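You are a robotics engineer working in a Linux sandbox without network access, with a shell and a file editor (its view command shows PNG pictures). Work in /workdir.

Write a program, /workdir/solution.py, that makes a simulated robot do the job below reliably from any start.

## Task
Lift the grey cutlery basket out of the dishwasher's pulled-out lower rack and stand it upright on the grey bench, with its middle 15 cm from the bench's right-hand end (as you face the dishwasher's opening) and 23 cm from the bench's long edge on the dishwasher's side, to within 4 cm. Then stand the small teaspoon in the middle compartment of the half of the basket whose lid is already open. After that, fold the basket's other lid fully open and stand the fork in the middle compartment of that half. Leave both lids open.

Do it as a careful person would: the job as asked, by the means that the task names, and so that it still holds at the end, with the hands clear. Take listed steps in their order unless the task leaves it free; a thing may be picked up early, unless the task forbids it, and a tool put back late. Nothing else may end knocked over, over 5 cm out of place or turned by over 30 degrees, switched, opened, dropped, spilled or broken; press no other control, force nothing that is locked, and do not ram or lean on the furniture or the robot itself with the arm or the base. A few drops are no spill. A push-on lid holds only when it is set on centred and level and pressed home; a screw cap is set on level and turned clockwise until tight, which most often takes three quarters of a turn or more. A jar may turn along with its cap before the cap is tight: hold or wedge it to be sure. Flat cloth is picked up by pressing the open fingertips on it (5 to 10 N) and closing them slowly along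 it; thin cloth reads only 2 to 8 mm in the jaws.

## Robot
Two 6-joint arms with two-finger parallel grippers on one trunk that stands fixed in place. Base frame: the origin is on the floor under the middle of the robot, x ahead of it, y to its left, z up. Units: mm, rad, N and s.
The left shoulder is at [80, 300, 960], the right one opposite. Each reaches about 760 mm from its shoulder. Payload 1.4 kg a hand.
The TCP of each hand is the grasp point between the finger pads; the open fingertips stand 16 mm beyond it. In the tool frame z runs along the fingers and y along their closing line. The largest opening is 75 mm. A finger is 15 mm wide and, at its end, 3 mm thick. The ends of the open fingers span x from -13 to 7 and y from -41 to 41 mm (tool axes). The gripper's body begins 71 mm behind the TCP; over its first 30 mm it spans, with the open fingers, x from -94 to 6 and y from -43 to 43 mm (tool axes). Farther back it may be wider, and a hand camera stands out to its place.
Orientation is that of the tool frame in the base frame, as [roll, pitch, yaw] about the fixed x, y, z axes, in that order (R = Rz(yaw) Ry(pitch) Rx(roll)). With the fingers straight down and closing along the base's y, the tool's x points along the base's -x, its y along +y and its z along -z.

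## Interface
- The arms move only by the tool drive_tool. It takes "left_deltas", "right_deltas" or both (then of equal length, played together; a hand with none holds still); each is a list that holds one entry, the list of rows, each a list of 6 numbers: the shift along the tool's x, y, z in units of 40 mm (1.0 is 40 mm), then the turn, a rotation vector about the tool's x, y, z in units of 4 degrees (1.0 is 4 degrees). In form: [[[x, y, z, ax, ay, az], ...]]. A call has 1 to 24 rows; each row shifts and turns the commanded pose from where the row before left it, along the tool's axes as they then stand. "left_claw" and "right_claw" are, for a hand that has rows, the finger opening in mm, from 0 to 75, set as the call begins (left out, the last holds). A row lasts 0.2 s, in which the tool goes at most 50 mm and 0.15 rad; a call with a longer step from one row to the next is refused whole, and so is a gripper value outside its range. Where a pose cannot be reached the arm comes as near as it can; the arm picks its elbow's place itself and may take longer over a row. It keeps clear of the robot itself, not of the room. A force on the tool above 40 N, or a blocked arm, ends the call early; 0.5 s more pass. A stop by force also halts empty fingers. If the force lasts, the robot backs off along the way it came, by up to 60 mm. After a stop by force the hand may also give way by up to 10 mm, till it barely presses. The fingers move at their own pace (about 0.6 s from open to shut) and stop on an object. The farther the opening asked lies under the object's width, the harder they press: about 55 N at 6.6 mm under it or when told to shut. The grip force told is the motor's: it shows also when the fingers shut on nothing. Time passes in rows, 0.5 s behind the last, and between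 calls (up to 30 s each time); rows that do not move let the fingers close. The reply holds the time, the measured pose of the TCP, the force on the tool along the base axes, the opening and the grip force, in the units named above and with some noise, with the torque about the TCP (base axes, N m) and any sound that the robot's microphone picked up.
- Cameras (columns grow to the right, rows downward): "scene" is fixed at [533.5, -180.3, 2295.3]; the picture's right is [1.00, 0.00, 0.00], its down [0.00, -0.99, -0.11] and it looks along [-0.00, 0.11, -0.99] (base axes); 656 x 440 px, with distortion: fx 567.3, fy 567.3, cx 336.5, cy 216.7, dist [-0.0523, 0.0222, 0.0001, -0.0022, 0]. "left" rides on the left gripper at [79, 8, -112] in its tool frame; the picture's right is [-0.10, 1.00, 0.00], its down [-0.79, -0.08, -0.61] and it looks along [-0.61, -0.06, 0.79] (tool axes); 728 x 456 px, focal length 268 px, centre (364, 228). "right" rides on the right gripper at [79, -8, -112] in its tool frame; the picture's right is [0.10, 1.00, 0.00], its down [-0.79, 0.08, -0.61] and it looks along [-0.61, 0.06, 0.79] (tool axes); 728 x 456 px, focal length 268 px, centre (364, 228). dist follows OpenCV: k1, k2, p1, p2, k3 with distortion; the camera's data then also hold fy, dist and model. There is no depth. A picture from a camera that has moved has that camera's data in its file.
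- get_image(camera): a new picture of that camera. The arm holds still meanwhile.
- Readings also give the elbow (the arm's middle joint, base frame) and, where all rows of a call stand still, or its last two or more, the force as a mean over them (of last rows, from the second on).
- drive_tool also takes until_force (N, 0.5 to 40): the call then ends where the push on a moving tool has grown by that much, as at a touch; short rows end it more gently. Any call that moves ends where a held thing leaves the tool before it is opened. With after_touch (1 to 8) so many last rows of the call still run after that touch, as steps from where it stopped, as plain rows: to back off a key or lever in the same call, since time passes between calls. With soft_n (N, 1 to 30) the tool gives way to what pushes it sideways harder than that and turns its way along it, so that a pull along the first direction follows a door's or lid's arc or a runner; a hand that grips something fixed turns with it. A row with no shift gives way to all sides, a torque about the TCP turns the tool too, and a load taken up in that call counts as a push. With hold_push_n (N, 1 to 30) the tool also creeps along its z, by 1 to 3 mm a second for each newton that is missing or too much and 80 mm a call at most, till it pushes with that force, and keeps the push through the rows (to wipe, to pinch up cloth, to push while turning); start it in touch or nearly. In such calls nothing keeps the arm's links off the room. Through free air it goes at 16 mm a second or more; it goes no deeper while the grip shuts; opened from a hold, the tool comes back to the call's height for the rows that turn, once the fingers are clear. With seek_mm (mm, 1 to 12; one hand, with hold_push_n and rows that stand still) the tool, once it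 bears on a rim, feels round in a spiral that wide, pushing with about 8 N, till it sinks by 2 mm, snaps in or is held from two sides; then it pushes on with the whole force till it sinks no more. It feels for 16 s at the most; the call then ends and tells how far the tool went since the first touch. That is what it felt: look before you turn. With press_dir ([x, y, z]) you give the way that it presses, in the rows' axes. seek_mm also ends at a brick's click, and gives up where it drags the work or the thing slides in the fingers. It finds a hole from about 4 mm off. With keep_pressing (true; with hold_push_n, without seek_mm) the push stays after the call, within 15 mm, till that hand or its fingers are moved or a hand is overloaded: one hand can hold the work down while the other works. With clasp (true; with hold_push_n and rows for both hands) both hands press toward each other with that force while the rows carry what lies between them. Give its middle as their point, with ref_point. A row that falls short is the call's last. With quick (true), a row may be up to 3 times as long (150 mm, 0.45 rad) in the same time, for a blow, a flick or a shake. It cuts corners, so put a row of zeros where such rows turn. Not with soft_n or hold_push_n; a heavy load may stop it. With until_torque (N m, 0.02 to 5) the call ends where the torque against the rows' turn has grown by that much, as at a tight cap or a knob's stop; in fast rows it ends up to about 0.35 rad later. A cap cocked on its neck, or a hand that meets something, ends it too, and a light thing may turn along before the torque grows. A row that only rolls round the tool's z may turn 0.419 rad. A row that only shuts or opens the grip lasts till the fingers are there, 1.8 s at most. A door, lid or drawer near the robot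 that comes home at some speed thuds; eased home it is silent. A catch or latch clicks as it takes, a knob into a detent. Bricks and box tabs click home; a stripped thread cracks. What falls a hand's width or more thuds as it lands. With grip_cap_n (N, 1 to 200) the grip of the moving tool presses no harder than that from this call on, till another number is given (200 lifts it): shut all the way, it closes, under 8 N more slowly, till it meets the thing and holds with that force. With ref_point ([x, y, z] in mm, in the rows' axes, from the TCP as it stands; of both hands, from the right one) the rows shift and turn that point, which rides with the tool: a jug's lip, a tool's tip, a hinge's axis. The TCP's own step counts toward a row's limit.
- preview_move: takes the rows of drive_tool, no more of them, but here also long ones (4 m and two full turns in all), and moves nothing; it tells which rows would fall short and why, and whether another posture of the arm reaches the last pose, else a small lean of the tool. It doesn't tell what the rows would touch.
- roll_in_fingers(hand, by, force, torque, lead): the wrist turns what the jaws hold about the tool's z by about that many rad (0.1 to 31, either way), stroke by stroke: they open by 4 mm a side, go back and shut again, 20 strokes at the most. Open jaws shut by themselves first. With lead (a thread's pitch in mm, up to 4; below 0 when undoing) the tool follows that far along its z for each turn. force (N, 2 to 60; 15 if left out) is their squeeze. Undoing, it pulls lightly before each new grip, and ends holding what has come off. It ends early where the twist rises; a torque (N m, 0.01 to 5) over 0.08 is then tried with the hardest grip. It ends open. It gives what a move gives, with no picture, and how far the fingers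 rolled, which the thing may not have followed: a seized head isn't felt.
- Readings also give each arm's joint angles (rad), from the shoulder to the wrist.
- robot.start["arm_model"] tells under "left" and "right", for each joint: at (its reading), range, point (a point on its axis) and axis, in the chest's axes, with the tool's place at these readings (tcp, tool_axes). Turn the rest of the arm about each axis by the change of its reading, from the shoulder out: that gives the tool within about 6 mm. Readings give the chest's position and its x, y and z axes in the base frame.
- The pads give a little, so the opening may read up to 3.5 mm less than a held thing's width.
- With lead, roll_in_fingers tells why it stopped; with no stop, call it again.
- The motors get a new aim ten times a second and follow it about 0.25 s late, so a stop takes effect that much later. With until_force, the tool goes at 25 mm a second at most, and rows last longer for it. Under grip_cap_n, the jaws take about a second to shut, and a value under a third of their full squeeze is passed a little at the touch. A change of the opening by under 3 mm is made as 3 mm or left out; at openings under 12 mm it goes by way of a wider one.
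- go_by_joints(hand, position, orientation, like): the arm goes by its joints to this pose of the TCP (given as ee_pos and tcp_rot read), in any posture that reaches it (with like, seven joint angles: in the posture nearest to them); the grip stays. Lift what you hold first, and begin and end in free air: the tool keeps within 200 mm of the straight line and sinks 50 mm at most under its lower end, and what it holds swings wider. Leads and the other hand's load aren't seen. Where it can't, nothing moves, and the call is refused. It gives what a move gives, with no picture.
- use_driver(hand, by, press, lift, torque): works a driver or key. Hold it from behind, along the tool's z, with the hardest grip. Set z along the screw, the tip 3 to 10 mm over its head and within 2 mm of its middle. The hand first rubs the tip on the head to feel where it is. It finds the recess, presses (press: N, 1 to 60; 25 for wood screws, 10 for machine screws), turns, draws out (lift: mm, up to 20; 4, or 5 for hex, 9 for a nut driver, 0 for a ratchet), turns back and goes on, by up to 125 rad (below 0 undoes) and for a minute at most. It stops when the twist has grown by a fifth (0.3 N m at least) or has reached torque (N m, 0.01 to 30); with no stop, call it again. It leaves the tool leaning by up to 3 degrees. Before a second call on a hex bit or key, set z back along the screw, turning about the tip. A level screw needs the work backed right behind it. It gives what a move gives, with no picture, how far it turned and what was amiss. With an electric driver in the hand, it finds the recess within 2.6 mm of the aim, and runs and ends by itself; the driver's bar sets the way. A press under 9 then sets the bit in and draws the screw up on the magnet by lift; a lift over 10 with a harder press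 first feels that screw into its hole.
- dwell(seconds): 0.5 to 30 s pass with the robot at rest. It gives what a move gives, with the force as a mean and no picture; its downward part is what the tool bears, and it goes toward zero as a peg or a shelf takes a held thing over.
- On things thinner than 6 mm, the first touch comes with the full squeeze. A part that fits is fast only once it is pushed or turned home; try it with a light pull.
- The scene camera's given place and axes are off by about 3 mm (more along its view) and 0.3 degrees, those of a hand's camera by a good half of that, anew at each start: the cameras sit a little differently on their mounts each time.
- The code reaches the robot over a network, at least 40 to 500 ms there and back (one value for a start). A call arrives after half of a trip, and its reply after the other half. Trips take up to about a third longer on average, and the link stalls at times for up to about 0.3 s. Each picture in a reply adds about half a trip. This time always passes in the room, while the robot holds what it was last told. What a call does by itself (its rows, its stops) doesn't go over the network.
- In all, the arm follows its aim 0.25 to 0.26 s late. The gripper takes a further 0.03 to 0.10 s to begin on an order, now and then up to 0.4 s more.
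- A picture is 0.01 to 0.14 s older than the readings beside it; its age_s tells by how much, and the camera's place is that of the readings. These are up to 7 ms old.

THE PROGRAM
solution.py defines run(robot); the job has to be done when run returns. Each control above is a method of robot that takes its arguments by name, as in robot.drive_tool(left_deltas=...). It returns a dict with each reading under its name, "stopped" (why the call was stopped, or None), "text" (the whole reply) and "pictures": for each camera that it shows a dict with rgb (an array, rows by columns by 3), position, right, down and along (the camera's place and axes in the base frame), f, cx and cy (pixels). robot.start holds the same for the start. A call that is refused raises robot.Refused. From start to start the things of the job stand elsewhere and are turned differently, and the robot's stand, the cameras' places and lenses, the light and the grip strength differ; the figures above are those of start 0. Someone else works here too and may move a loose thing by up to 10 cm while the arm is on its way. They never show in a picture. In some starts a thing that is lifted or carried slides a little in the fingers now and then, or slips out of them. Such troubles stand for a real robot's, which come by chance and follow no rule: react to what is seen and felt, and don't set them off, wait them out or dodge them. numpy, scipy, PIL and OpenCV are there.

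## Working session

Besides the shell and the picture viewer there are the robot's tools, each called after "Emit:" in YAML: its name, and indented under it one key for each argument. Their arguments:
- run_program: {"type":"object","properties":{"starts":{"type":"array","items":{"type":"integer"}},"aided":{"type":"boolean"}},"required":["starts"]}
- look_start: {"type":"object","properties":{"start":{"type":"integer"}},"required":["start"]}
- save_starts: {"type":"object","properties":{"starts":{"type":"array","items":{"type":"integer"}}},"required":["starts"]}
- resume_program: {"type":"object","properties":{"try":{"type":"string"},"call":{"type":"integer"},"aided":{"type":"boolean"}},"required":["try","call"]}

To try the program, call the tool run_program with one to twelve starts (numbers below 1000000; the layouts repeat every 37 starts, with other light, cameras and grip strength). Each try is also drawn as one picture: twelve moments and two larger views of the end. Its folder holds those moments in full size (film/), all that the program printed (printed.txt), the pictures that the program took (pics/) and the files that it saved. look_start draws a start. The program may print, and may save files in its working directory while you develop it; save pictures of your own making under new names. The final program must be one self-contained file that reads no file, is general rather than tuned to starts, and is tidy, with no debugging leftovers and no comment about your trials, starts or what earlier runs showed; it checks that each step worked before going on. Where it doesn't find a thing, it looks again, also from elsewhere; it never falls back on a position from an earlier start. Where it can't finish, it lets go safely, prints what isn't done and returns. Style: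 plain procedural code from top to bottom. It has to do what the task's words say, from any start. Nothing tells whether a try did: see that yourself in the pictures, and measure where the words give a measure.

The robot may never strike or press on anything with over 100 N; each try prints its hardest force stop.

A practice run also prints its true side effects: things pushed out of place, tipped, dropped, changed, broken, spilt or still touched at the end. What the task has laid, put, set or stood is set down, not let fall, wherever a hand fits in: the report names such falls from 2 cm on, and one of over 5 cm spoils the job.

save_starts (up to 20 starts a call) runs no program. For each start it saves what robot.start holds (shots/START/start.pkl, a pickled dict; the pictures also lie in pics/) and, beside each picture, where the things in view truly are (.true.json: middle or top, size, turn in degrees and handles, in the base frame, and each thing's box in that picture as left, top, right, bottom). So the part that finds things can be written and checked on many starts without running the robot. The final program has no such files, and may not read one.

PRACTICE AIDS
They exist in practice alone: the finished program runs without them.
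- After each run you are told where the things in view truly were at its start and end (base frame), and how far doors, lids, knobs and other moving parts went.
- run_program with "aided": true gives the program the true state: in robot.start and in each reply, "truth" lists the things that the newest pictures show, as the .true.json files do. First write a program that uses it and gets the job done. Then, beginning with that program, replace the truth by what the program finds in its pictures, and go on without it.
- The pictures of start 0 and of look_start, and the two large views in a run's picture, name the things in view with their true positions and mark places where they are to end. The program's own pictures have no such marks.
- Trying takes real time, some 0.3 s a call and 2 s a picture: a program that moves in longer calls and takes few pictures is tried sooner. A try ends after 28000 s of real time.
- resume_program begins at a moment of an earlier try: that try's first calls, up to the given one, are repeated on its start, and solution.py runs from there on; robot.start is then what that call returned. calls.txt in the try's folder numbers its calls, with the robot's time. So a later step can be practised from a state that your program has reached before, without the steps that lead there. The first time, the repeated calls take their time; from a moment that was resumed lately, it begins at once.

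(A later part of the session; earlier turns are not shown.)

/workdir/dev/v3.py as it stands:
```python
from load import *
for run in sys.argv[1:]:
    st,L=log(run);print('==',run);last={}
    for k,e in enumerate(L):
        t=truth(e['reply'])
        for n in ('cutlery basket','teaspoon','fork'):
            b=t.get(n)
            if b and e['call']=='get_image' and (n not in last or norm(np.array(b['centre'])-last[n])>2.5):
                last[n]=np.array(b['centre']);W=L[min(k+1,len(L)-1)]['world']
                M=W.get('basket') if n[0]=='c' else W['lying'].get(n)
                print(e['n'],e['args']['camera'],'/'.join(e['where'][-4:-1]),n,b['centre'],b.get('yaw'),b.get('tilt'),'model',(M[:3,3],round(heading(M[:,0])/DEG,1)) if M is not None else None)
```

Emit:
run_program:
  starts: [1090,1011,1045,1131,1186,59,134,133]
  aided: true

```text
start 1090: the program ran to its end; ended at 206 s after 88 calls; force stops 0; side effects: none; picture: runs/043_start1090/film.png
truly, at the start (base frame, mm): cutlery basket middle [696.0, -236.0, 946.0], turned 165.0 degrees; loading bench top [1000.0, 85.0, 710.0], turned -180.0 degrees; teaspoon middle [413.0, 182.0, 717.0], turned -103.0 degrees; basket middle left well top [734.0, -246.0, 840.0], turned 165.0 degrees; right basket lid middle [649.0, -224.0, 965.0], turned to -0.0 degrees (shut 0.0, open 86.0); fork middle [229.0, 208.0, 721.0], turned -56.0 degrees; basket middle right well top [659.0, -226.0, 840.0], turned 165.0 degrees; steel dishwasher lower rack middle [710.0, -292.0, 880.0], slid to 525.0 (shut 0.0, open 525.0); left basket lid middle [710.0, -240.0, 1001.0], turned to 86.0 degrees (shut 0.0, open 86.0); steel dishwasher door middle [717.0, -266.0, 764.0], turned to 90.0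 degrees (shut 0.0, open 90.0)
truly, at the end (base frame, mm): cutlery basket middle [331.0, -35.0, 819.0], turned -106.0 degrees; loading bench top [1000.0, 85.0, 710.0], turned -180.0 degrees; teaspoon middle [413.0, 182.0, 717.0], turned -103.0 degrees; right basket lid middle [318.0, -82.0, 838.0], turned to -0.0 degrees (shut 0.0, open 86.0); fork middle [304.0, 208.0, 721.0], turned 0.0 degrees; basket middle right well top [320.0, -73.0, 713.0], turned -106.0 degrees; left basket lid middle [335.0, -21.0, 874.0], turned to 86.0 degrees (shut 0.0, open 86.0)
truly, parts that move: right basket lid turns from 0 (shut) to 86 (open) degrees: -0 at the start, -0 to -0 on the way, -0 at the end; steel dishwasher lower rack slides from 0 (shut) to 525 (open) mm: 525 at the start, 525 to 525 on the way, 525 at the end; left basket lid turns from 0 (shut) to 86 (open) degrees: 86 at the start, 81.7 to 86 on the way, 86 at the end; steel dishwasher door turns from 0 (shut) to 90 (open) degrees: 90 at the start, 90 to 90 on the way, 90 at the end; steel dishwasher tablet cover slides from 0 (shut) to 66 (open) mm: 66 at the start, 66 to 66 on the way, 66 at the end; steel dishwasher cover release key slides from 0 (shut) to 2 (open) mm: -0 at the start, -0 to -0 on the way, -0 at the end
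1786934379323 0.45534824270983504
35 touch l t 89.6 p [224.5 225.7 732.5] err [-0.2  0.1  6.1] [0.1 0.1 0.1] F [-1.7, 0.7, 5.3] open 50.0
sits [-18.5   1.4  22.7] [-18.5   0.   18.9] 14.6
in hand 0.62 [-3.2 -1.8 -0. ] [ 0.1 -0.1  0.1]
Setback: the left arm was stopped in row 13 (left hand): the held thing left the tool; the commanded pose is now the measured one
   at call 40 t 99.1 ['place_basket', 'make_room', 'lay_down', 'travel', 'drive']
basket off by [ 362.4 -182.7  127. ]
stand [323.5 -34.3 710. ] -104.9 worth 21.467075668470198 21.467075668470198 10
find fork [295.8 207.7 710. ] [('fork', np.float64(0.35), array([305., 202.])), ('teaspoon', np.float64(0.33), array([415., 175.])), ('teaspoon', np.float64(0.1), array([211., 199.]))]
carry right [-56.8  -5.    0. ] 1.0 6.0 [323.5 -34.3 710. ] -104.9 22.60292003570155
room for teaspoon 16.622032165527344 16.622032165527344 85.13365
room for fork 36.0 36.0 122.88633
basket seen [5.9 1.1 4.1] [ 71.1 -81.3  24. ]
lid 1 1.0 0.8287874 [280.1  34.3 240.9]
lid shift 0.4804462 [-1.9  2.7 -5.5] [1.4 0.8 1. ]
after grip lid shift 0.31863865 [ 2.6  3.8 -1. ] [0.9 1.1 1. ]
59 lifted r t 153.2 p [ 695.5 -234.8 1216.7] err [  4.5   1.4 -32.2] [-0.2  5.   0.4] F [-8.7, -1.2, -7.3] open 13.3
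62 foot miss [ -6.   -6.2 207.8] r t 166.1 p [ 331.8  -17.2 1129.4] err [  3.3  -0.5 -14.1] [-1.5  2.5 -0.5] F [-0.7, -0.1, 0.3] open 13.1
in carry lid shift 0.34465975 [3.8 3.1 0.1] [1.6 1.  1.4]
held miss [-3.6 -9.3 -0. ] 0.3060790291199101
65 foot miss [ -8.   -7.3 191.8] r t 169.4 p [ 334.    -8.5 1113.2] err [  1.8  -1.  -13.9] [-1.7  2.7  0. ] F [-0.2, -0.9, -0.4] open 13.1
66 foot miss [ -8.   -7.8 131.8] r t 171.3 p [ 334.1   -9.  1053.2] err [  1.9  -1.5 -13.6] [-1.7  2.7  0. ] F [3.1, 0.7, -0.8] open 13.1
in carry lid shift 0.34531978 [ 4.1  2.5 -0.4] [1.6 0.9 1.2]
held miss [ 0.2 -0.3 -0. ] -0.10545930391723012
69 foot miss [-9.5 -8.1 76.3] r t 175.3 p [332.   -9.3 997.8] err [ -0.   -2.2 -13.8] [-1.6  2.5 -0.1] F [-0.7, -0.7, -0.6] open 13.1
70 foot miss [-10.1  -7.9  32.7] r t 176.8 p [330.5  -9.2 954.3] err [ -1.5  -2.  -12.4] [-1.6  2.3 -0.1] F [-2.2, -1.4, 1.8] open 13.1
81 touch r t 189.2 p [331.1  -8.5 925.8] err [-0.9 -1.4  3.1] [0.4 1.4 0.2] F [-2.7, -1.4, 4.7] open 13.1
82 righted r t 191.3 p [329.4 -27.9 923.5] err [3.3 1.2 8. ] [1.1 1.1 0. ] F [1.1, 2.0, 4.3] open 13.3
84 let go r t 194.4 p [329.6 -27.9 922.1] err [ 0.1 -0.  -1.4] [-0.2  0.6  0.2] F [-0.4, 0.0, -0.7] open 36.2
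basket off by [-1.  17.9 -0.1]

start 1011: the program ran to its end; ended at 94 s after 50 calls; force stops 0; side effects: none; picture: runs/043_start1011/film.png
truly, at the start (base frame, mm): cutlery basket middle [746.0, -286.0, 946.0], turned 165.0 degrees; loading bench top [1050.0, 35.0, 710.0], turned -180.0 degrees; teaspoon middle [393.0, 112.0, 717.0], turned 73.0 degrees; basket middle left well top [784.0, -296.0, 840.0], turned 165.0 degrees; right basket lid middle [699.0, -274.0, 965.0], turned to -0.0 degrees (shut 0.0, open 86.0); fork middle [332.0, 281.0, 721.0], turned -153.0 degrees; basket middle right well top [709.0, -276.0, 840.0], turned 165.0 degrees; steel dishwasher lower rack middle [760.0, -342.0, 880.0], slid to 525.0 (shut 0.0, open 525.0); left basket lid middle [760.0, -290.0, 1001.0], turned to 86.0 degrees (shut 0.0, open 86.0); steel dishwasher door middle [767.0, -316.0, 764.0], turned to 90.0 degrees (shut 0.0, open 90.0)
truly, at the end (base frame, mm): cutlery basket middle [379.0, -94.0, 819.0], turned -104.0 degrees; loading bench top [1050.0, 35.0, 710.0], turned -180.0 degrees; teaspoon middle [393.0, 112.0, 717.0], turned 73.0 degrees; basket middle left well top [388.0, -56.0, 713.0], turned -104.0 degrees; right basket lid middle [367.0, -141.0, 838.0], turned to -0.0 degrees (shut 0.0, open 86.0); fork middle [332.0, 281.0, 721.0], turned -153.0 degrees; basket middle right well top [370.0, -132.0, 713.0], turned -104.0 degrees; left basket lid middle [382.0, -80.0, 874.0], turned to 85.9 degrees (shut 0.0, open 86.0)
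truly, parts that move: right basket lid turns from 0 (shut) to 86 (open) degrees: -0 at the start, -0 to -0 on the way, -0 at the end; steel dishwasher lower rack slides from 0 (shut) to 525 (open) mm: 525 at the start, 525 to 525 on the way, 525 at the end; left basket lid turns from 0 (shut) to 86 (open) degrees: 86 at the start, 85.1 to 86 on the way, 85.9 at the end; steel dishwasher door turns from 0 (shut) to 90 (open) degrees: 90 at the start, 90 to 90 on the way, 90 at the end; steel dishwasher tablet cover slides from 0 (shut) to 66 (open) mm: 66 at the start, 66 to 66 on the way, 66 at the end; steel dishwasher cover release key slides from 0 (shut) to 2 (open) mm: -0 at the start, -0 to -0 on the way, -0 at the end
find teaspoon [398.  109.5 710. ] [('teaspoon', np.float64(0.54), array([386., 107.])), ('fork', np.float64(0.34), array([325., 275.]))]
basket off by [ 361.4 -178.3  127. ]
stand [384.1 -89.9 710. ] -104.60000000000002 worth 20.18362074902052 20.18362074902052 8
carry right [-57.   0.   0.] 1.0 6.0 [384.1 -89.9 710. ] -104.60000000000002 20.597682523495287
room for fork 36.0 36.0 209.57545
room for teaspoon 36.0 36.0 39.732567
basket seen [-1.4  3.6  2.3] [ 58.3 -75.7  24. ]
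lid 1 1.75 0.76298565 [311.1  18.1 278.5]
lid shift 0.44334447 [-3.6  5.2  0. ] [1.7 2.5 1.1]
after grip lid shift 0.30071542 [1.2 1.1 0.2] [1.5 1.2 1.4]
23 lifted r t 53.9 p [ 754.6 -287.4 1212.6] err [  6.3   0.  -40.1] [0.2 6.4 0.2] F [-6.3, -0.1, -3.5] open 13.2
26 foot miss [ -6.5  -4.3 209.7] r t 66.4 p [ 391.5  -73.4 1131.6] err [ 2.8 -1.3 -9.6] [-0.8  2.4 -0.7] F [2.0, -0.5, 1.2] open 13.2
in carry lid shift 0.33451113 [-3.1  1.3  0.2] [1.8 1.2 1.7]
held miss [ 4.   1.4 -0. ] 0.5322516436172108
29 foot miss [ -8.6  -4.2 187.6] r t 68.5 p [ 387.7  -74.5 1109.3] err [  2.8  -0.8 -12.6] [-0.9  3.  -0.8] F [3.0, -1.6, -1.5] open 13.2
30 foot miss [ -7.5  -3.7 131.3] r t 69.9 p [ 387.6  -74.2 1053.1] err [  2.7  -0.6 -11.9] [-0.9  2.7 -0.8] F [-0.3, -1.0, 1.3] open 13.2
in carry lid shift 0.3495025 [-3.4  1.1  1.3] [1.5 1.1 1.5]
held miss [ 1.  -0.2  0. ] -0.002697447112685517
33 foot miss [-9.6 -4.2 76.4] r t 72.5 p [384.5 -74.5 998.2] err [  0.7  -1.  -11.1] [-0.9  2.7 -0.8] F [-0.2, -1.0, 0.2] open 13.2
34 foot miss [-8.8 -4.  30.9] r t 73.9 p [385.  -74.2 952.7] err [  1.1  -0.7 -10.7] [-0.9  2.6 -0.9] F [-0.4, -1.1, 0.4] open 13.2
43 touch r t 81.3 p [385.3 -74.2 931.5] err [ 1.4 -0.7  4.1] [ 0.5  1.3 -0.2] F [-2.9, -2.7, 4.5] open 13.2
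44 righted r t 83.1 p [381.4 -94.8 928.5] err [3.2 0.7 8.4] [1.2 1.2 0.6] F [1.5, 3.4, 5.2] open 13.4
46 let go r t 85.5 p [382.4 -94.5 929.3] err [1.  0.3 0.8] [0.2 0.2 0.2] F [-0.4, 0.6, 1.4] open 36.2
basket off by [-5.7 12.6  0. ]

start 1045: the program ran to its end; ended at 114 s after 52 calls; force stops 0; side effects: none; picture: runs/043_start1045/film.png
truly, at the start (base frame, mm): cutlery basket middle [696.0, -236.0, 946.0], turned 165.0 degrees; loading bench top [1000.0, 85.0, 710.0], turned -180.0 degrees; teaspoon middle [460.0, 351.0, 717.0], turned 83.0 degrees; basket middle left well top [734.0, -246.0, 840.0], turned 165.0 degrees; right basket lid middle [649.0, -224.0, 965.0], turned to -0.0 degrees (shut 0.0, open 86.0); fork middle [241.0, 358.0, 721.0], turned -93.0 degrees; basket middle right well top [659.0, -226.0, 840.0], turned 165.0 degrees; steel dishwasher lower rack middle [710.0, -292.0, 880.0], slid to 525.0 (shut 0.0, open 525.0); left basket lid middle [710.0, -240.0, 1001.0], turned to 86.0 degrees (shut 0.0, open 86.0); steel dishwasher door middle [717.0, -266.0, 764.0], turned to 90.0 degrees (shut 0.0, open 90.0)
truly, at the end (base frame, mm): cutlery basket middle [328.0, -46.0, 819.0], turned -104.0 degrees; loading bench top [1000.0, 85.0, 710.0], turned -180.0 degrees; teaspoon middle [460.0, 351.0, 717.0], turned 83.0 degrees; right basket lid middle [316.0, -93.0, 838.0], turned to -0.0 degrees (shut 0.0, open 86.0); fork middle [241.0, 358.0, 721.0], turned -93.0 degrees; left basket lid middle [331.0, -32.0, 874.0], turned to 86.0 degrees (shut 0.0, open 86.0)
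truly, parts that move: right basket lid turns from 0 (shut) to 86 (open) degrees: -0 at the start, -0 to -0 on the way, -0 at the end; steel dishwasher lower rack slides from 0 (shut) to 525 (open) mm: 525 at the start, 525 to 525 on the way, 525 at the end; left basket lid turns from 0 (shut) to 86 (open) degrees: 86 at the start, 82 to 86 on the way, 86 at the end; steel dishwasher door turns from 0 (shut) to 90 (open) degrees: 90 at the start, 90 to 90 on the way, 90 at the end; steel dishwasher tablet cover slides from 0 (shut) to 66 (open) mm: 66 at the start, 66 to 66 on the way, 66 at the end; steel dishwasher cover release key slides from 0 (shut) to 2 (open) mm: -0 at the start, -0 to -0 on the way, -0 at the end
find teaspoon [456.5 358.  710. ] [('teaspoon', np.float64(0.64), array([461., 357.]))]
find fork [237.9 360.2 710. ] [('fork', np.float64(0.43), array([235., 364.])), ('fork', np.float64(0.1), array([266., 361.])), ('teaspoon', np.float64(0.09), array([203., 358.]))]
basket off by [ 362.4 -181.2  126.9]
stand [328.1 -37.2 710. ] -104.9 worth 22.100830078125 22.100830078125 10
carry right [-56.8  -5.    0. ] 1.0 6.0 [328.1 -37.2 710. ] -104.9 22.5114283364828
room for teaspoon 36.0 36.0 264.63013
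room for fork 35.69533920288086 35.69533920288086 196.63503
basket seen [-1.5  2.3  2.3] [ 65.4 -74.9  24. ]
lid 1 1.0 0.7780511 [298.2 -36.2 272. ]
lid shift 0.45648208 [-6.2  3.3 -2.9] [1.8 5.3 1.3]
after grip lid shift 0.30398756 [2.2 4.1 0.2] [1.1 0.9 1.1]
24 lifted r t 68.1 p [ 698.8 -234.3 1212.9] err [  6.8   0.2 -36.7] [-0.4  5.5  0.3] F [-11.5, -1.1, -8.5] open 13.2
27 foot miss [ -5.7  -4.6 206.6] r t 81.0 p [ 337.2  -19.2 1128.2] err [  4.    0.4 -13.6] [-1.4  2.6 -0.5] F [-0.2, 0.4, -0.2] open 13.2
in carry lid shift 0.3244845 [3.5 5.1 1.1] [1.5 1.1 1.3]
held miss [ 4.5 -2.4  0. ] 0.5591048263321867
30 foot miss [ -7.   -6.2 189.2] r t 83.3 p [ 332.9  -17.5 1110.6] err [  4.   -0.1 -15.4] [-1.7  2.9 -0.6] F [4.0, 0.8, -1.5] open 13.2
31 foot miss [ -6.1  -5.7 133.6] r t 84.8 p [ 331.8  -17.8 1055.3] err [  2.8  -0.4 -12.5] [-1.4  2.3 -0.6] F [0.8, -0.9, 1.9] open 13.2
in carry lid shift 0.3227666 [3.5 5.3 1. ] [1.8 1.8 1.6]
held miss [-0.7 -0.2  0. ] -0.3896713504787657
34 foot miss [-10.1  -5.9  75.8] r t 87.4 p [329.6 -18.  997.4] err [  0.1  -0.9 -12.6] [-1.4  2.7 -0.8] F [-0.7, -0.4, 0.2] open 13.2
35 foot miss [-11.5  -6.5  30.8] r t 88.7 p [327.7 -18.5 952.4] err [ -1.7  -1.5 -12.6] [-1.4  2.6 -0.8] F [0.1, 0.2, 0.7] open 13.2
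45 touch r t 97.3 p [326.4 -17.9 927.1] err [-3.  -0.8  2.1] [0.7 0.7 0.3] F [-2.0, -2.1, 4.2] open 13.2
46 righted r t 99.2 p [325.7 -38.1 924.8] err [2.1 0.9 7.1] [1.3 0.3 0.3] F [1.7, 1.3, 1.1] open 13.5
48 let go r t 101.7 p [326.4 -38.5 926.3] err [ 0.7 -0.4  1.5] [ 0.6 -0.6  0. ] F [-0.4, 0.4, 0.1] open 36.3
basket off by [-3.5  9.4 -0. ]

start 1131: the program ran to its end; ended at 107 s after 51 calls; force stops 0; side effects: none; picture: runs/043_start1131/film.png
truly, at the start (base frame, mm): cutlery basket middle [696.0, -236.0, 946.0], turned 165.0 degrees; loading bench top [1000.0, 85.0, 710.0], turned -180.0 degrees; teaspoon middle [476.0, 231.0, 717.0], turned -117.0 degrees; basket middle left well top [734.0, -246.0, 840.0], turned 165.0 degrees; right basket lid middle [649.0, -224.0, 965.0], turned to -0.0 degrees (shut 0.0, open 86.0); fork middle [309.0, 191.0, 721.0], turned 81.0 degrees; basket middle right well top [659.0, -226.0, 840.0], turned 165.0 degrees; steel dishwasher lower rack middle [710.0, -292.0, 880.0], slid to 525.0 (shut 0.0, open 525.0); left basket lid middle [710.0, -240.0, 1001.0], turned to 86.0 degrees (shut 0.0, open 86.0); steel dishwasher door middle [717.0, -266.0, 764.0], turned to 90.0 degrees (shut 0.0, open 90.0)
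truly, at the end (base frame, mm): cutlery basket middle [330.0, -37.0, 819.0], turned -105.0 degrees; loading bench top [1000.0, 85.0, 710.0], turned -180.0 degrees; teaspoon middle [476.0, 231.0, 717.0], turned -117.0 degrees; basket middle left well top [339.0, 0.0, 713.0], turned -105.0 degrees; right basket lid middle [317.0, -85.0, 838.0], turned to -0.0 degrees (shut 0.0, open 86.0); fork middle [309.0, 191.0, 721.0], turned 81.0 degrees; basket middle right well top [320.0, -75.0, 713.0], turned -105.0 degrees; left basket lid middle [333.0, -23.0, 874.0], turned to 86.0 degrees (shut 0.0, open 86.0)
truly, parts that move: right basket lid turns from 0 (shut) to 86 (open) degrees: -0 at the start, -0 to -0 on the way, -0 at the end; steel dishwasher lower rack slides from 0 (shut) to 525 (open) mm: 525 at the start, 525 to 525 on the way, 525 at the end; left basket lid turns from 0 (shut) to 86 (open) degrees: 86 at the start, 80.8 to 86 on the way, 86 at the end; steel dishwasher door turns from 0 (shut) to 90 (open) degrees: 90 at the start, 90 to 90 on the way, 90 at the end; steel dishwasher tablet cover slides from 0 (shut) to 66 (open) mm: 66 at the start, 66 to 66 on the way, 66 at the end; steel dishwasher cover release key slides from 0 (shut) to 2 (open) mm: -0 at the start, -0 to -0 on the way, -0 at the end
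find teaspoon [473.4 228.8 710. ] [('teaspoon', np.float64(0.51), array([486., 234.])), ('fork', np.float64(0.4), array([321., 195.])), ('fork', np.float64(0.19), array([332., 340.]))]
basket off by [ 363.  -182.4  127.1]
stand [332.9 -34.  710. ] -104.70000000000002 worth 21.467075668470198 21.467075668470198 10
carry right [-56.8  -5.    0. ] 1.0 6.0 [332.9 -34.  710. ] -104.70000000000002 22.6758570474203
room for fork 36.0 36.0 39.939163
room for teaspoon 36.0 36.0 148.12686
basket seen [-8.1  2.6  1.7] [ 72.3 -50.9  24. ]
lid 1 1.0 0.76998305 [292.1 -38.5 273.5]
lid shift 0.44151026 [-5.1  5.3 -3.9] [1.6 1.  1.1]
after grip lid shift 0.30757886 [ 2.9  3.1 -0.8] [1.2 1.1 1. ]
22 lifted r t 62.2 p [ 693.7 -236.6 1214.4] err [  4.4   1.1 -33.8] [-0.7  5.2  0.3] F [-9.8, -0.9, -7.0] open 13.2
25 foot miss [ -6.5  -5.4 209.3] r t 75.0 p [ 340.1  -15.8 1130.9] err [  2.3   0.5 -13.6] [-1.6  2.3 -0.4] F [0.7, -1.0, 0.0] open 13.2
in carry lid shift 0.3119865 [2.9 3.4 0.4] [1.8 0.9 1.4]
held miss [ 8.6 -8.1 -0. ] 0.2835800948340554
28 foot miss [ -8.1  -6.1 189.1] r t 77.3 p [ 331.8   -7.8 1110.6] err [  2.4   0.4 -15.4] [-1.8  2.8 -0.5] F [3.7, 0.4, -0.6] open 13.2
29 foot miss [ -8.   -4.6 133.6] r t 78.8 p [ 330.3   -8.2 1055.4] err [  0.9   0.1 -12.4] [-1.3  2.3 -0.5] F [-0.2, -0.1, -0.6] open 13.2
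in carry lid shift 0.3105208 [3.3 3.3 1. ] [1.8 0.9 1.2]
held miss [-1.2 -0.6  0. ] 0.04986314349469603
32 foot miss [-9.8 -6.9 74.7] r t 81.4 p [329.9  -9.  996.3] err [ -0.7  -1.4 -13.6] [-1.5  2.4 -0.5] F [0.8, 0.2, -5.0] open 13.2
33 foot miss [-10.6  -7.5  32. ] r t 82.7 p [329.6  -9.3 953.6] err [ -1.   -1.7 -12.5] [-1.6  2.5 -0.5] F [-0.6, -0.1, 0.0] open 13.2
44 touch r t 92.2 p [328.   -8.5 925.2] err [-2.6 -0.9  3.1] [0.4 1.4 0.1] F [-1.2, -2.1, 3.6] open 13.2
45 righted r t 94.0 p [326.7 -28.2 921.8] err [1.9 1.4 7. ] [1.3 1.  0. ] F [2.0, 1.8, 2.5] open 13.3
47 let go r t 96.5 p [327.  -29.  920.8] err [ 0.3 -0.7 -1. ] [0.2 0.2 0.1] F [-1.0, 1.0, 2.0] open 36.3
basket off by [-5.  16.9  0.1]

start 1186: the program ran to its end; ended at 122 s after 52 calls; force stops 0; side effects: none; picture: runs/043_start1186/film.png
truly, at the start (base frame, mm): cutlery basket middle [696.0, -236.0, 946.0], turned 165.0 degrees; loading bench top [1000.0, 85.0, 710.0], turned -180.0 degrees; teaspoon middle [483.0, 158.0, 717.0], turned 2.0 degrees; right basket lid middle [649.0, -224.0, 965.0], turned to -0.0 degrees (shut 0.0, open 86.0); fork middle [302.0, 244.0, 721.0], turned 28.0 degrees; steel dishwasher lower rack middle [710.0, -292.0, 880.0], slid to 525.0 (shut 0.0, open 525.0); left basket lid middle [710.0, -240.0, 1001.0], turned to 86.0 degrees (shut 0.0, open 86.0); steel dishwasher door middle [717.0, -266.0, 764.0], turned to 90.0 degrees (shut 0.0, open 90.0)
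truly, at the end (base frame, mm): cutlery basket middle [326.0, -46.0, 819.0], turned -99.0 degrees; loading bench top [1000.0, 85.0, 710.0], turned -180.0 degrees; teaspoon middle [483.0, 158.0, 717.0], turned 2.0 degrees; basket middle left well top [333.0, -7.0, 713.0], turned -99.0 degrees; right basket lid middle [318.0, -94.0, 838.0], turned to -0.0 degrees (shut 0.0, open 86.0); fork middle [302.0, 244.0, 721.0], turned 28.0 degrees; basket middle right well top [320.0, -84.0, 713.0], turned -99.0 degrees; left basket lid middle [329.0, -31.0, 874.0], turned to 86.0 degrees (shut 0.0, open 86.0)
truly, parts that move: right basket lid turns from 0 (shut) to 86 (open) degrees: -0 at the start, -0 to -0 on the way, -0 at the end; steel dishwasher lower rack slides from 0 (shut) to 525 (open) mm: 525 at the start, 524.9 to 525 on the way, 524.9 at the end; left basket lid turns from 0 (shut) to 86 (open) degrees: 86 at the start, 83.4 to 86 on the way, 86 at the end; steel dishwasher door turns from 0 (shut) to 90 (open) degrees: 90 at the start, 90 to 90 on the way, 90 at the end; steel dishwasher tablet cover slides from 0 (shut) to 66 (open) mm: 66 at the start, 66 to 66 on the way, 66 at the end; steel dishwasher cover release key slides from 0 (shut) to 2 (open) mm: -0 at the start, -0 to -0 on the way, -0 at the end
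find teaspoon [489.9 156.4 710. ] [('teaspoon', np.float64(0.58), array([478., 153.])), ('fork', np.float64(0.52), array([296., 239.])), ('teaspoon', np.float64(0.1), array([511., 102.])), ('fork', np.float64(0.09), array([383., 290.]))]
basket off by [ 360.7 -182.3  127.1]
stand [330.7 -40.6 710. ] -100.0 worth 20.443501171994825 20.443501171994825 10
carry right [-57.   0.   0.] 1.0 3.0 [330.7 -40.6 710. ] -100.0 23.17120361328125
room for fork 36.0 36.0 133.23912
room for teaspoon 36.0 36.0 116.930405
basket seen [ 0.3 -1.7  4.5] [ 69.8 -63.5  24. ]
lid 1 1.0 0.7160177 [301.  -37.7 269.9]
lid shift 0.4429057 [-0.9  2.4 -2.4] [1.4 0.9 1.1]
after grip lid shift 0.31358984 [ 1.7  0.2 -0.3] [1.  0.9 1. ]
26 lifted r t 69.1 p [ 702.7 -238.8 1216.9] err [  4.7   1.4 -35.6] [-1.1  5.8  0.1] F [-6.3, -0.6, -7.6] open 13.2
29 foot miss [ -5.4  -2.6 208.5] r t 83.3 p [ 333.4  -31.6 1131.4] err [  1.5   1.9 -10.3] [-1.2  1.9 -0.1] F [-0.4, 0.0, 0.5] open 13.2
in carry lid shift 0.34189183 [3.8 0.7 1.3] [1.7 1.2 1.6]
held miss [-2.7  2.9  0. ] -0.7089627406532105
32 foot miss [ -7.7  -3.  190.1] r t 86.8 p [ 335.7  -34.5 1112.8] err [  1.1   1.9 -10.7] [-1.3  2.4 -0.2] F [-1.0, 0.8, 0.1] open 13.2
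33 foot miss [ -7.5  -3.  132.3] r t 88.6 p [ 335.8  -34.6 1055. ] err [ 1.3  1.8 -8.9] [-1.3  2.4 -0.2] F [0.4, 1.1, 0.3] open 13.2
in carry lid shift 0.3302852 [3.5 0.5 0.9] [1.7 1.1 1.5]
held miss [0.1 1.2 0. ] 0.3798415598676047
36 foot miss [-5.5 -3.6 75.2] r t 92.6 p [335.2 -37.2 998.1] err [ 0.7  0.5 -9.1] [-1.1  1.7 -0.2] F [-0.6, 0.2, -0.1] open 13.2
37 foot miss [-5.  -2.8 30.7] r t 94.2 p [335.3 -36.5 953.6] err [ 0.8  1.2 -8.6] [-1.1  1.6 -0.1] F [-0.2, 0.9, 0.1] open 13.2
45 touch r t 103.6 p [333.6 -37.9 932.3] err [-0.9 -0.3  2. ] [0.3 1.1 0.1] F [-2.8, -1.7, 4.3] open 13.2
46 righted r t 105.2 p [333.8 -45.9 931. ] err [1.3 2.8 4.7] [0.5 0.9 0.3] F [0.7, 2.2, 3.6] open 13.2
48 let go r t 108.4 p [332.9 -45.1 930.6] err [-0.9  0.9 -0.4] [-0.  -0.1  0.2] F [-1.0, -1.6, 0.6] open 36.2
basket off by [-8.9  8.2  0. ]

start 59: the program ran to its end; ended at 211 s after 117 calls; force stops 0; side effects: none; picture: runs/043_start59/film.png
truly, at the start (base frame, mm): cutlery basket middle [361.0, -695.0, 946.0], turned 120.0 degrees; loading bench top [803.0, -682.0, 710.0], turned 135.0 degrees; teaspoon middle [562.0, -62.0, 717.0], turned 178.0 degrees; basket middle left well top [380.0, -728.0, 840.0], turned 120.0 degrees; right basket lid middle [336.0, -653.0, 965.0], turned to -0.0 degrees (shut 0.0, open 86.0); fork middle [373.0, -83.0, 721.0], turned 131.0 degrees; left basket lid middle [368.0, -707.0, 1001.0], turned to 86.0 degrees (shut 0.0, open 86.0); steel dishwasher lower rack middle [331.0, -744.0, 880.0], slid to 525.0 (shut 0.0, open 525.0); steel dishwasher door middle [354.0, -731.0, 764.0], turned to 90.0 degrees (shut 0.0, open 90.0); steel dishwasher tablet cover middle [552.0, -584.0, 814.0], slid to 66.0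 (shut 0.0, open 66.0)
truly, at the end (base frame, mm): cutlery basket middle [252.0, -283.0, 819.0], turned 0.0 degrees; loading bench top [803.0, -682.0, 710.0], turned 135.0 degrees; teaspoon middle [562.0, -62.0, 717.0], turned 178.0 degrees; right basket lid middle [300.0, -283.0, 838.0], turned to -0.0 degrees (shut 0.0, open 86.0); fork middle [373.0, -83.0, 721.0], turned 131.0 degrees; left basket lid middle [237.0, -283.0, 874.0], turned to 86.0 degrees (shut 0.0, open 86.0)
truly, parts that move: right basket lid turns from 0 (shut) to 86 (open) degrees: -0 at the start, -0 to -0 on the way, -0 at the end; left basket lid turns from 0 (shut) to 86 (open) degrees: 86 at the start, 79 to 86 on the way, 86 at the end; steel dishwasher lower rack slides from 0 (shut) to 525 (open) mm: 525 at the start, 525 to 525 on the way, 525 at the end; steel dishwasher door turns from 0 (shut) to 90 (open) degrees: 90 at the start, 90 to 90 on the way, 90 at the end; steel dishwasher tablet cover slides from 0 (shut) to 66 (open) mm: 66 at the start, 66 to 66 on the way, 66 at the end; steel dishwasher cover release key slides from 0 (shut) to 2 (open) mm: -0 at the start, -0 to -0 on the way, -0 at the end
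hift 0.55528605 [0.8 0.8 1.8] [1.  1.2 2.2]
58 at bar r t 124.3 p [ 328.5 -222.7  924. ] err [-0.3 -0.2 -0.2] [ 0.2 -0.2 -0.1] F [-0.3, -0.5, 1.5] open 50.2
after grip lid shift 0.48727575 [ 3.1 -0.7 -0. ] [1.5 0.9 1.6]
60 holds r t 125.9 p [ 328.5 -222.7  923.9] err [-0.3 -0.2 -0.2] [ 0.2 -0.1 -0.4] F [-0.3, -0.8, 2.1] open 18.6
62 hop r t 129.6 p [ 329.2 -223.   968.5] err [ 0.4 -0.5 -0.7] [-0.2  0.2  0.1] F [-2.4, 0.3, -6.1] open 18.6
63 carried r t 131.4 p [ 379.3 -207.8  969.6] err [-0.7 -0.6  0.4] [-0.1 -0.2  0.1] F [-1.3, 0.3, -3.3] open 18.6
64 carried r t 133.7 p [ 405.8 -208.1  970.5] err [-0.1 -1.6  1.3] [-0.2 -0.2  0.3] F [-5.2, -1.2, -5.1] open 18.6
65 carried r t 136.3 p [ 397.4 -224.3  967. ] err [ 0.7 -1.8 -2.2] [-0.7  0.1  0.1] F [4.3, 0.6, -0.4] open 18.6
66 carried r t 139.0 p [ 357.3 -255.1  968.9] err [-0.  -2.9 -0.3] [-0.8  0.2  0.1] F [-0.5, 0.6, -3.4] open 18.6
67 carried r t 141.6 p [ 293.1 -292.3  936.5] err [-1.1 -3.   0.3] [-0.9  0.4  0.3] F [3.2, -0.2, -2.3] open 18.6
74 touch -1.4 r t 147.7 p [ 294.4 -290.1  922.9] err [ 0.2 -0.8  6.7] [-0.1 -0.4 -0.5] F [3.4, 2.3, 5.7] open 18.6
basket off by [48.9 42.3  0.1]
shift 4 4 18.930693560811054 right [  0.  35. 205.] [ 0.  0. -1.] room 9.876922607421875 [ 254.4 -282.1  722. ]
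basket seen [ -0.7   2.7 -14.1] [ 79.4 -81.4  23. ]
lid shift 0.07389481 [12.7 -2.7  6. ] [3.9 0.9 2.1]
89 at bar r t 169.7 p [ 283.  -231.5  937.8] err [ 3.1  1.  20.8] [ 0.1 -2.4 -0.1] F [-2.7, 1.8, 17.9] open 49.4
Setback: the right hand does not come round the handle
   at call 89 t 169.7 ['place_basket', 'shift_basket']
basket off by [77.5 85.9  0.1]
shift 5 5 18.348168094934294 right [  0.  35. 205.] [ 0.  0. -1.] room 9.876922607421875 [ 254.4 -282.1  722. ]
basket seen [ -0.7  -1.7 -16. ] [  93.8 -173.4   24. ]
lid shift 0.5862067 [ 2.2 -1.1 10.5] [1.1 0.8 2.4]
99 at bar r t 187.8 p [ 311.5 -193.9  925.7] err [-0.6 -0.1  0. ] [-0.   0.  -0.3] F [-0.5, -0.2, 2.2] open 49.8
after grip lid shift 0.5732665 [1.7 0.8 1.3] [1.1 1.  2.4]
101 holds r t 189.4 p [ 311.8 -194.3  925.8] err [-0.3 -0.5  0.1] [-0.1 -0.  -0.3] F [-0.1, 0.1, 1.2] open 18.6
104 hop r t 193.2 p [ 311.7 -193.1  936.9] err [-0.4  0.7 -0.8] [ 0.   0.2 -0.2] F [-0.3, -0.5, -4.0] open 18.6
105 carried r t 195.9 p [ 258.1 -251.3  940.5] err [2.2 1.  3. ] [ 0.1 -0.5  0.2] F [3.2, 1.6, -1.5] open 18.6
112 touch -2.5 r t 201.9 p [ 256.2 -254.8  922.9] err [ 0.2 -2.5  5.3] [-0.4 -0.3 -0.3] F [0.2, 1.5, 4.7] open 18.6
basket off by [16.4 22.3  0. ]

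start 134: the program ran to its end; ended at 275 s after 138 calls; force stops 0; side effects: none; picture: runs/043_start134/film.png
truly, at the start (base frame, mm): cutlery basket middle [361.0, -695.0, 946.0], turned 120.0 degrees; loading bench top [803.0, -682.0, 710.0], turned 135.0 degrees; teaspoon middle [547.0, -156.0, 717.0], turned -123.0 degrees; right basket lid middle [336.0, -653.0, 965.0], turned to -0.0 degrees (shut 0.0, open 86.0); fork middle [419.0, 12.0, 721.0], turned 76.0 degrees; basket middle right well top [341.0, -661.0, 840.0], turned 120.0 degrees; left basket lid middle [368.0, -707.0, 1001.0], turned to 86.0 degrees (shut 0.0, open 86.0); steel dishwasher lower rack middle [331.0, -744.0, 880.0], slid to 525.0 (shut 0.0, open 525.0); steel dishwasher door middle [354.0, -731.0, 764.0], turned to 90.0 degrees (shut 0.0, open 90.0); steel dishwasher tablet cover middle [552.0, -584.0, 814.0], slid to 66.0 (shut 0.0, open 66.0)
truly, at the end (base frame, mm): cutlery basket middle [251.0, -279.0, 819.0], turned 1.0 degrees; loading bench top [803.0, -682.0, 710.0], turned 135.0 degrees; teaspoon middle [547.0, -156.0, 717.0], turned -123.0 degrees; right basket lid middle [300.0, -278.0, 838.0], turned to -0.0 degrees (shut 0.0, open 86.0); fork middle [419.0, 12.0, 721.0], turned 76.0 degrees; basket middle right well top [290.0, -278.0, 713.0], turned 1.0 degrees; left basket lid middle [237.0, -279.0, 874.0], turned to 85.8 degrees (shut 0.0, open 86.0)
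truly, parts that move: right basket lid turns from 0 (shut) to 86 (open) degrees: -0 at the start, -0 to -0 on the way, -0 at the end; left basket lid turns from 0 (shut) to 86 (open) degrees: 86 at the start, 78.6 to 86 on the way, 85.8 at the end; steel dishwasher lower rack slides from 0 (shut) to 525 (open) mm: 525 at the start, 525 to 525 on the way, 525 at the end; steel dishwasher door turns from 0 (shut) to 90 (open) degrees: 90 at the start, 90 to 90 on the way, 90 at the end; steel dishwasher tablet cover slides from 0 (shut) to 66 (open) mm: 66 at the start, 66 to 66 on the way, 66 at the end; steel dishwasher cover release key slides from 0 (shut) to 2 (open) mm: -0 at the start, -0 to -0 on the way, -0 at the end
 ] err [-0.2 -0.6  0.9] [-0.2 -0.  -0.1] F [-1.5, 0.2, 0.1] open 18.5
Setback: the right arm was stopped in row 5 (right hand): the held thing left the tool; the commanded pose is now the measured one
   at call 80 t 176.3 ['place_basket', 'shift_basket', 'glide', 'drive']
basket off by [ 94.  139.2  -0.1]
shift 24 28 27.395277334996045 right [  0. -35. 205.] [ 0.   0.2 -1. ] room 0.94305419921875 [ 315.7 -234.8  722. ]
basket seen [-3.6  6.3  3.2] [ 93.9 -77.8  23. ]
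lid shift 0.7025809 [ 0.   1.5 -4.8] [0.8 1.3 2.1]
90 at bar r t 195.9 p [ 294.4 -140.4  930.2] err [-0.2 -0.4  1.6] [ 0.1 -0.4 -0.2] F [-0.6, -0.3, 1.7] open 50.0
after grip lid shift 0.68156505 [ 0.5  1.1 -2.4] [0.9 1.2 1.9]
92 holds r t 197.6 p [ 294.4 -140.5  930.1] err [-0.2 -0.5  1.5] [-0.  -0.3 -0.2] F [-3.0, -1.3, 0.7] open 18.5
97 hop r t 205.2 p [ 293.5 -141.5  972.6] err [-1.  -1.5 -1. ] [-0.1  0.4 -0.2] F [-2.9, -1.2, -3.1] open 18.5
98 carried r t 207.8 p [ 338.2 -134.8  971.1] err [-2.5 -0.3 -2.5] [ 0.2  0.4 -0.1] F [-3.0, -1.6, -4.6] open 18.5
100 carried r t 211.8 p [ 371.4 -142.6  972.5] err [-0.1 -0.2 -1.1] [-0.4  0.5  0.1] F [-4.7, -0.9, -4.6] open 18.5
101 carried r t 214.6 p [ 374.2 -170.8  972. ] err [ 1.  -0.  -1.6] [-0.8  0.4 -0.2] F [4.3, 2.1, -1.2] open 18.5
102 carried r t 217.5 p [ 344.7 -220.2  973.7] err [ 2.  -0.8  0. ] [-0.6  0.2 -0. ] F [3.5, 1.9, -0.2] open 18.5
103 carried r t 219.9 p [ 301.9 -269.1  942.9] err [ 2.4 -1.4  2.3] [-0.7  0.2 -0.1] F [3.4, 2.4, -1.0] open 18.5
109 touch 1.2 r t 226.2 p [ 299.9 -266.7  929.5] err [0.3 1.  4.9] [ 0.2 -0.4  0.3] F [0.5, 0.2, 4.4] open 18.5
basket off by [78.4 75.7  0. ]
shift 5 5 27.395277334996045 right [  0.  35. 205.] [ 0.   0.2 -1. ] room 5.1590576171875 [ 249.7 -282.7  722. ]
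basket seen [-1.4  4.7  3.1] [ 77.1 -81.8  24. ]
lid shift 0.60250884 [ 1.   2.6 -4.6] [1.  1.2 2.5]
123 at bar r t 251.2 p [ 323.8 -198.8  929.2] err [-0.4 -0.4  0.5] [ 0.1 -0.3  0. ] F [0.1, -1.5, 1.5] open 49.7
after grip lid shift 0.5719845 [1.2 0.8 0.2] [1.  1.2 2. ]
125 holds r t 252.9 p [ 323.7 -198.3  928.3] err [-0.5  0.1 -0.5] [ 0.3 -0.2 -0.3] F [0.6, 0.8, 2.0] open 18.5
127 hop r t 256.7 p [ 324.6 -198.8  940.3] err [ 0.4 -0.4 -0.5] [ 0.1 -0.1  0.3] F [2.2, 0.7, -2.4] open 18.5
128 carried r t 259.7 p [ 250.7 -244.9  941.7] err [0.6 1.6 0.9] [ 0.2 -0.1 -0. ] F [1.5, 2.3, -1.8] open 18.5
133 touch 1.1 r t 265.1 p [ 251.3 -244.6  929.9] err [1.2 1.9 5.1] [-0.   0.2  0.3] F [1.0, 1.1, 4.9] open 18.5
basket off by [16.3 29.5  0.1]

start 133: the program ran to its end; ended at 199 s after 107 calls; force stops 0; side effects: none; picture: runs/043_start133/film.png
truly, at the start (base frame, mm): cutlery basket middle [361.0, -695.0, 946.0], turned 120.0 degrees; loading bench top [803.0, -682.0, 710.0], turned 135.0 degrees; teaspoon middle [562.0, -62.0, 717.0], turned 178.0 degrees; basket middle left well top [380.0, -729.0, 840.0], turned 120.0 degrees; right basket lid middle [336.0, -653.0, 965.0], turned to -0.0 degrees (shut 0.0, open 86.0); fork middle [373.0, -83.0, 721.0], turned 131.0 degrees; left basket lid middle [368.0, -707.0, 1001.0], turned to 86.0 degrees (shut 0.0, open 86.0); steel dishwasher lower rack middle [331.0, -744.0, 880.0], slid to 524.6 (shut 0.0, open 525.0); steel dishwasher door middle [354.0, -731.0, 764.0], turned to 90.0 degrees (shut 0.0, open 90.0); steel dishwasher tablet cover middle [552.0, -584.0, 814.0], slid to 66.0 (shut 0.0, open 66.0)
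truly, at the end (base frame, mm): cutlery basket middle [254.0, -286.0, 819.0], turned 0.0 degrees; loading bench top [803.0, -682.0, 710.0], turned 135.0 degrees; teaspoon middle [562.0, -62.0, 717.0], turned 178.0 degrees; right basket lid middle [302.0, -286.0, 838.0], turned to -0.0 degrees (shut 0.0, open 86.0); fork middle [373.0, -83.0, 721.0], turned 131.0 degrees; left basket lid middle [239.0, -286.0, 874.0], turned to 86.0 degrees (shut 0.0, open 86.0)
truly, parts that move: right basket lid turns from 0 (shut) to 86 (open) degrees: -0 at the start, -0 to -0 on the way, -0 at the end; left basket lid turns from 0 (shut) to 86 (open) degrees: 86 at the start, 80 to 86 on the way, 86 at the end; steel dishwasher lower rack slides from 0 (shut) to 525 (open) mm: 524.6 at the start, 524.6 to 525 on the way, 525 at the end; steel dishwasher door turns from 0 (shut) to 90 (open) degrees: 90 at the start, 90 to 90 on the way, 90 at the end; steel dishwasher tablet cover slides from 0 (shut) to 66 (open) mm: 66 at the start, 66 to 66 on the way, 66 at the end; steel dishwasher cover release key slides from 0 (shut) to 2 (open) mm: -0 at the start, -0 to -0 on the way, -0 at the end
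929.5] err [-0.3  0.2  2.8] [ 1.4  1.3 -0.4] F [-0.6, 0.2, 4.8] open 13.0
46 righted r t 101.6 p [ 356.2 -225.9  926.3] err [ 2.8 -0.9  6.9] [ 1.8  1.1 -0.2] F [2.1, -0.4, 7.4] open 13.5
48 let go r t 104.3 p [ 356.3 -226.1  925.4] err [ 0.  -0.2 -0.9] [-0.   0.  -0.1] F [-0.5, -0.3, -2.2] open 36.4
basket off by [116.4  69.8   0. ]
shift 28 32 27.395277334996045 right [  0.  35. 205.] [ 0.   0.2 -1. ] room 3.625518798828125 [ 288.6 -252.   722. ]
basket seen [  7.3   8.6 -11.2] [  79.8 -105.3   24. ]
lid shift 0.5823009 [2.  4.1 8.8] [1.  1.2 2.4]
60 at bar r t 130.1 p [ 365.3 -259.5  929.6] err [0.2 0.7 1.8] [0.1 0.  0.1] F [0.1, 1.4, 1.0] open 50.2
after grip lid shift 0.54739743 [ 2.  -0.3 -1.2] [1.1 1.4 2.3]
62 holds r t 131.6 p [ 365.9 -260.1  929.2] err [0.9 0.1 1.4] [ 0.2 -0.1  0. ] F [0.7, 0.8, 1.0] open 18.7
65 hop r t 136.3 p [ 365.3 -259.7  973.6] err [0.2 0.5 0.8] [-0.  -0.2 -0. ] F [3.8, 0.0, -1.9] open 18.7
66 carried r t 139.4 p [ 404.3 -213.1  975.4] err [ 2.4 -0.3  2.5] [-0.1 -0.7 -0.1] F [-8.3, -2.0, -5.9] open 18.7
68 carried r t 143.4 p [ 413.8 -176.7  973. ] err [-0.9  1.   0.1] [ 0.2  0.4 -0.3] F [-0.9, -1.4, -2.7] open 18.7
69 carried r t 146.5 p [ 395.1 -166.7  969.7] err [-0.6  2.6 -3.2] [ 0.1  0.6 -0.1] F [4.9, 1.1, -0.9] open 18.7
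71 carried r t 149.6 p [ 357.3 -184.6  973.8] err [0.3 1.2 1. ] [ 0.2 -0.2  0.2] F [4.4, 1.2, -0.8] open 18.7
72 carried r t 152.1 p [ 302.  -217.2  941.6] err [-1.2  2.2  1.7] [0.7 0.2 0.3] F [4.3, 1.9, 0.6] open 18.7
78 touch 2.1 r t 157.7 p [ 302.9 -219.8  930.2] err [-0.3 -0.4  6.3] [ 0.2 -0.4  0.2] F [0.5, 1.6, 2.7] open 18.7
basket off by [65.1 59.9  0.1]
shift 3 3 17.323454358197335 right [  0.  35. 205.] [ 0.  0. -1.] room 3.625518798828125 [ 246.8 -287.1  722. ]
basket seen [ 11.5   1.9 -11.1] [ 75.3 -88.4  24. ]
lid shift 0.6060929 [ 0.2 -2.4  6.9] [1.2 1.  2.8]
90 at bar r t 177.4 p [ 311.  -218.2  929.1] err [2.6 0.3 2.2] [ 0.2 -0.7  0.3] F [0.7, 0.9, 2.3] open 49.7
after grip lid shift 0.59163356 [ 1.1 -0.6 -1.1] [1.  0.9 2.2]
92 holds r t 178.9 p [ 309.8 -218.7  927.9] err [ 1.4 -0.2  1. ] [ 0.  -0.2  0.2] F [1.3, -0.1, 1.1] open 18.7
94 hop r t 182.0 p [ 309.3 -217.5  938.4] err [ 0.9  1.  -0.5] [0.2 0.1 0.1] F [4.2, 0.1, -3.4] open 18.7
95 carried r t 184.3 p [ 258.4 -254.3  939.3] err [0.5 1.3 0.5] [0.3 0.1 0. ] F [3.8, 2.3, -0.6] open 18.7
102 touch -1.8 r t 190.5 p [ 258.1 -256.2  925.1] err [ 0.2 -0.6 10.1] [-0.  -0.3  0.1] F [2.7, 0.7, 7.0] open 18.7
basket off by [22.8 18.6  0.1]
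```

```bash
cd /workdir; export OMP_NUM_THREADS=1 OPENBLAS_NUM_THREADS=1; for s in 59 134 133; do grep -m1 -B6 ' lifted ' runs/043_start$s/printed.txt | cut -c1-150; grep -m1 '^carry' runs/043_start$s/printed.txt; grep "in carry" runs/043_start$s/printed.txt; done; python3 dev/v3.py 43:59 | head -40
```

```text
room for teaspoon 36.0 36.0 146.74164
room for fork 36.0 36.0 30.470657
basket seen [ 2.5 13.4 -1.8] [ 59.8 -10.7  24. ]
lid 1 1.75 0.82063687 [273.5   5.4 325.2]
lid shift 0.4681664 [-2.9  1.8  1.6] [1.7 1.  1.4]
after grip lid shift 0.32990962 [ 0.9 -2.   0.4] [0.7 1.  1.3]
26 lifted r t 74.4 p [ 372.5 -685.2 1219.6] err [  4.7  -3.2 -30.6] [ 3.6  3.5 -0.2] F [-1.4, 1.9, -6.3] open 13.3
carry right [-56.8  -5.    0. ] -1.0 8.0 [ 332.2 -258.3  710. ] 135.2 16.09282669145469
in carry lid shift 0.35703632 [ 1.2 -2.3  0.8] [1.  1.2 1.5]
in carry lid shift 0.3447448 [ 0.8 -1.9  0.2] [1.  1.1 1.3]
room for teaspoon 36.0 36.0 17.891418
room for fork 36.0 36.0 16.649612
basket seen [-2.8  2.   1.9] [ 77.8 -34.   24. ]
lid 1 1.0 0.7988963 [238.5  -2.  281. ]
lid shift 0.43194985 [-5.6  0.1 -0.2] [1.3 1.  1. ]
after grip lid shift 0.31060195 [ 1.6  1.4 -0.3] [1.  1.  1.1]
27 lifted r t 80.6 p [ 364.3 -699.7 1220.9] err [  3.5  -4.5 -31.2] [ 4.2  3.1 -0.1] F [-1.0, 3.3, -7.0] open 13.3
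carry right [-57.   0.   0.] 1.0 8.0 [ 355.9 -174.3  710. ] -125.00000000000003 21.62241959042722
in carry lid shift 0.35744917 [2.3 1.9 0.7] [1.3 1.  1.1]
in carry lid shift 0.33842814 [3.  1.8 1.6] [1.5 1.2 1.4]
room for teaspoon 36.0 36.0 146.47903
room for fork 36.0 36.0 22.785013
basket seen [16.5 13.6  0.7] [ 69.5 -33.2  24. ]
lid 1 0.25 0.76311547 [278.5  12.4 322.7]
lid shift 0.48129395 [-2.9 -5.7 -1. ] [1.5 0.7 1. ]
after grip lid shift 0.3544385 [ 2.6  0.  -0.3] [1.1 0.9 0.9]
25 lifted r t 72.1 p [ 378.9 -684.2 1218.8] err [  4.4  -4.2 -31.3] [ 4.1  3.2 -0.4] F [0.4, 3.5, -6.1] open 13.0
carry right [-56.1  -9.9   0. ] 1.0 6.0 [ 345.  -231.3  710. ] -145.0 13.096186460559068
in carry lid shift 0.3552432 [ 3.3  0.6 -0.2] [1.5 0.7 1.2]
in carry lid shift 0.3462572 [3.6 0.7 0.6] [1.7 0.9 1.3]
== 43:59
3 scene get_bearings/survey/look_from_above cutlery basket [361.0, -695.0, 946.0] 120.0 0 model (array([ 367.7, -695.7,  837.1]), np.float64(119.9))
3 scene get_bearings/survey/look_from_above teaspoon [562.0, -62.0, 717.0] 178.0 0 model None
3 scene get_bearings/survey/look_from_above fork [373.0, -83.0, 721.0] 131.0 0 model None
30 right place_basket/set_basket_down/sight_held_basket cutlery basket [339.0, -256.0, 1031.0] 136.0 9 model (array([ 369.9, -685.6,  836.9]), np.float64(120.7))
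34 right place_basket/set_basket_down/sight_held_basket cutlery basket [340.0, -266.0, 957.0] 136.0 9 model (array([ 369.9, -685.6,  836.9]), np.float64(120.7))
51 scene place_basket/find_basket/look_from_above cutlery basket [306.0, -242.0, 819.0] 135.0 0 model (array([ 312.1, -243.6,  710. ]), np.float64(135.1))
79 scene place_basket/find_basket/look_from_above cutlery basket [284.0, -264.0, 819.0] 16.0 0 model (array([ 289.3, -265.8,  710.1]), np.float64(16.2))
84 right place_basket/shift_basket/sight_lid cutlery basket [313.0, -221.0, 819.0] 14.0 0 model (array([ 288.6, -263.1,  696. ]), np.float64(15.8))
117 scene place_basket/find_basket/look_from_above cutlery basket [252.0, -283.0, 819.0] 0.0 0 model (array([ 256.1, -284.3,  704.6]), np.float64(0.2))
```

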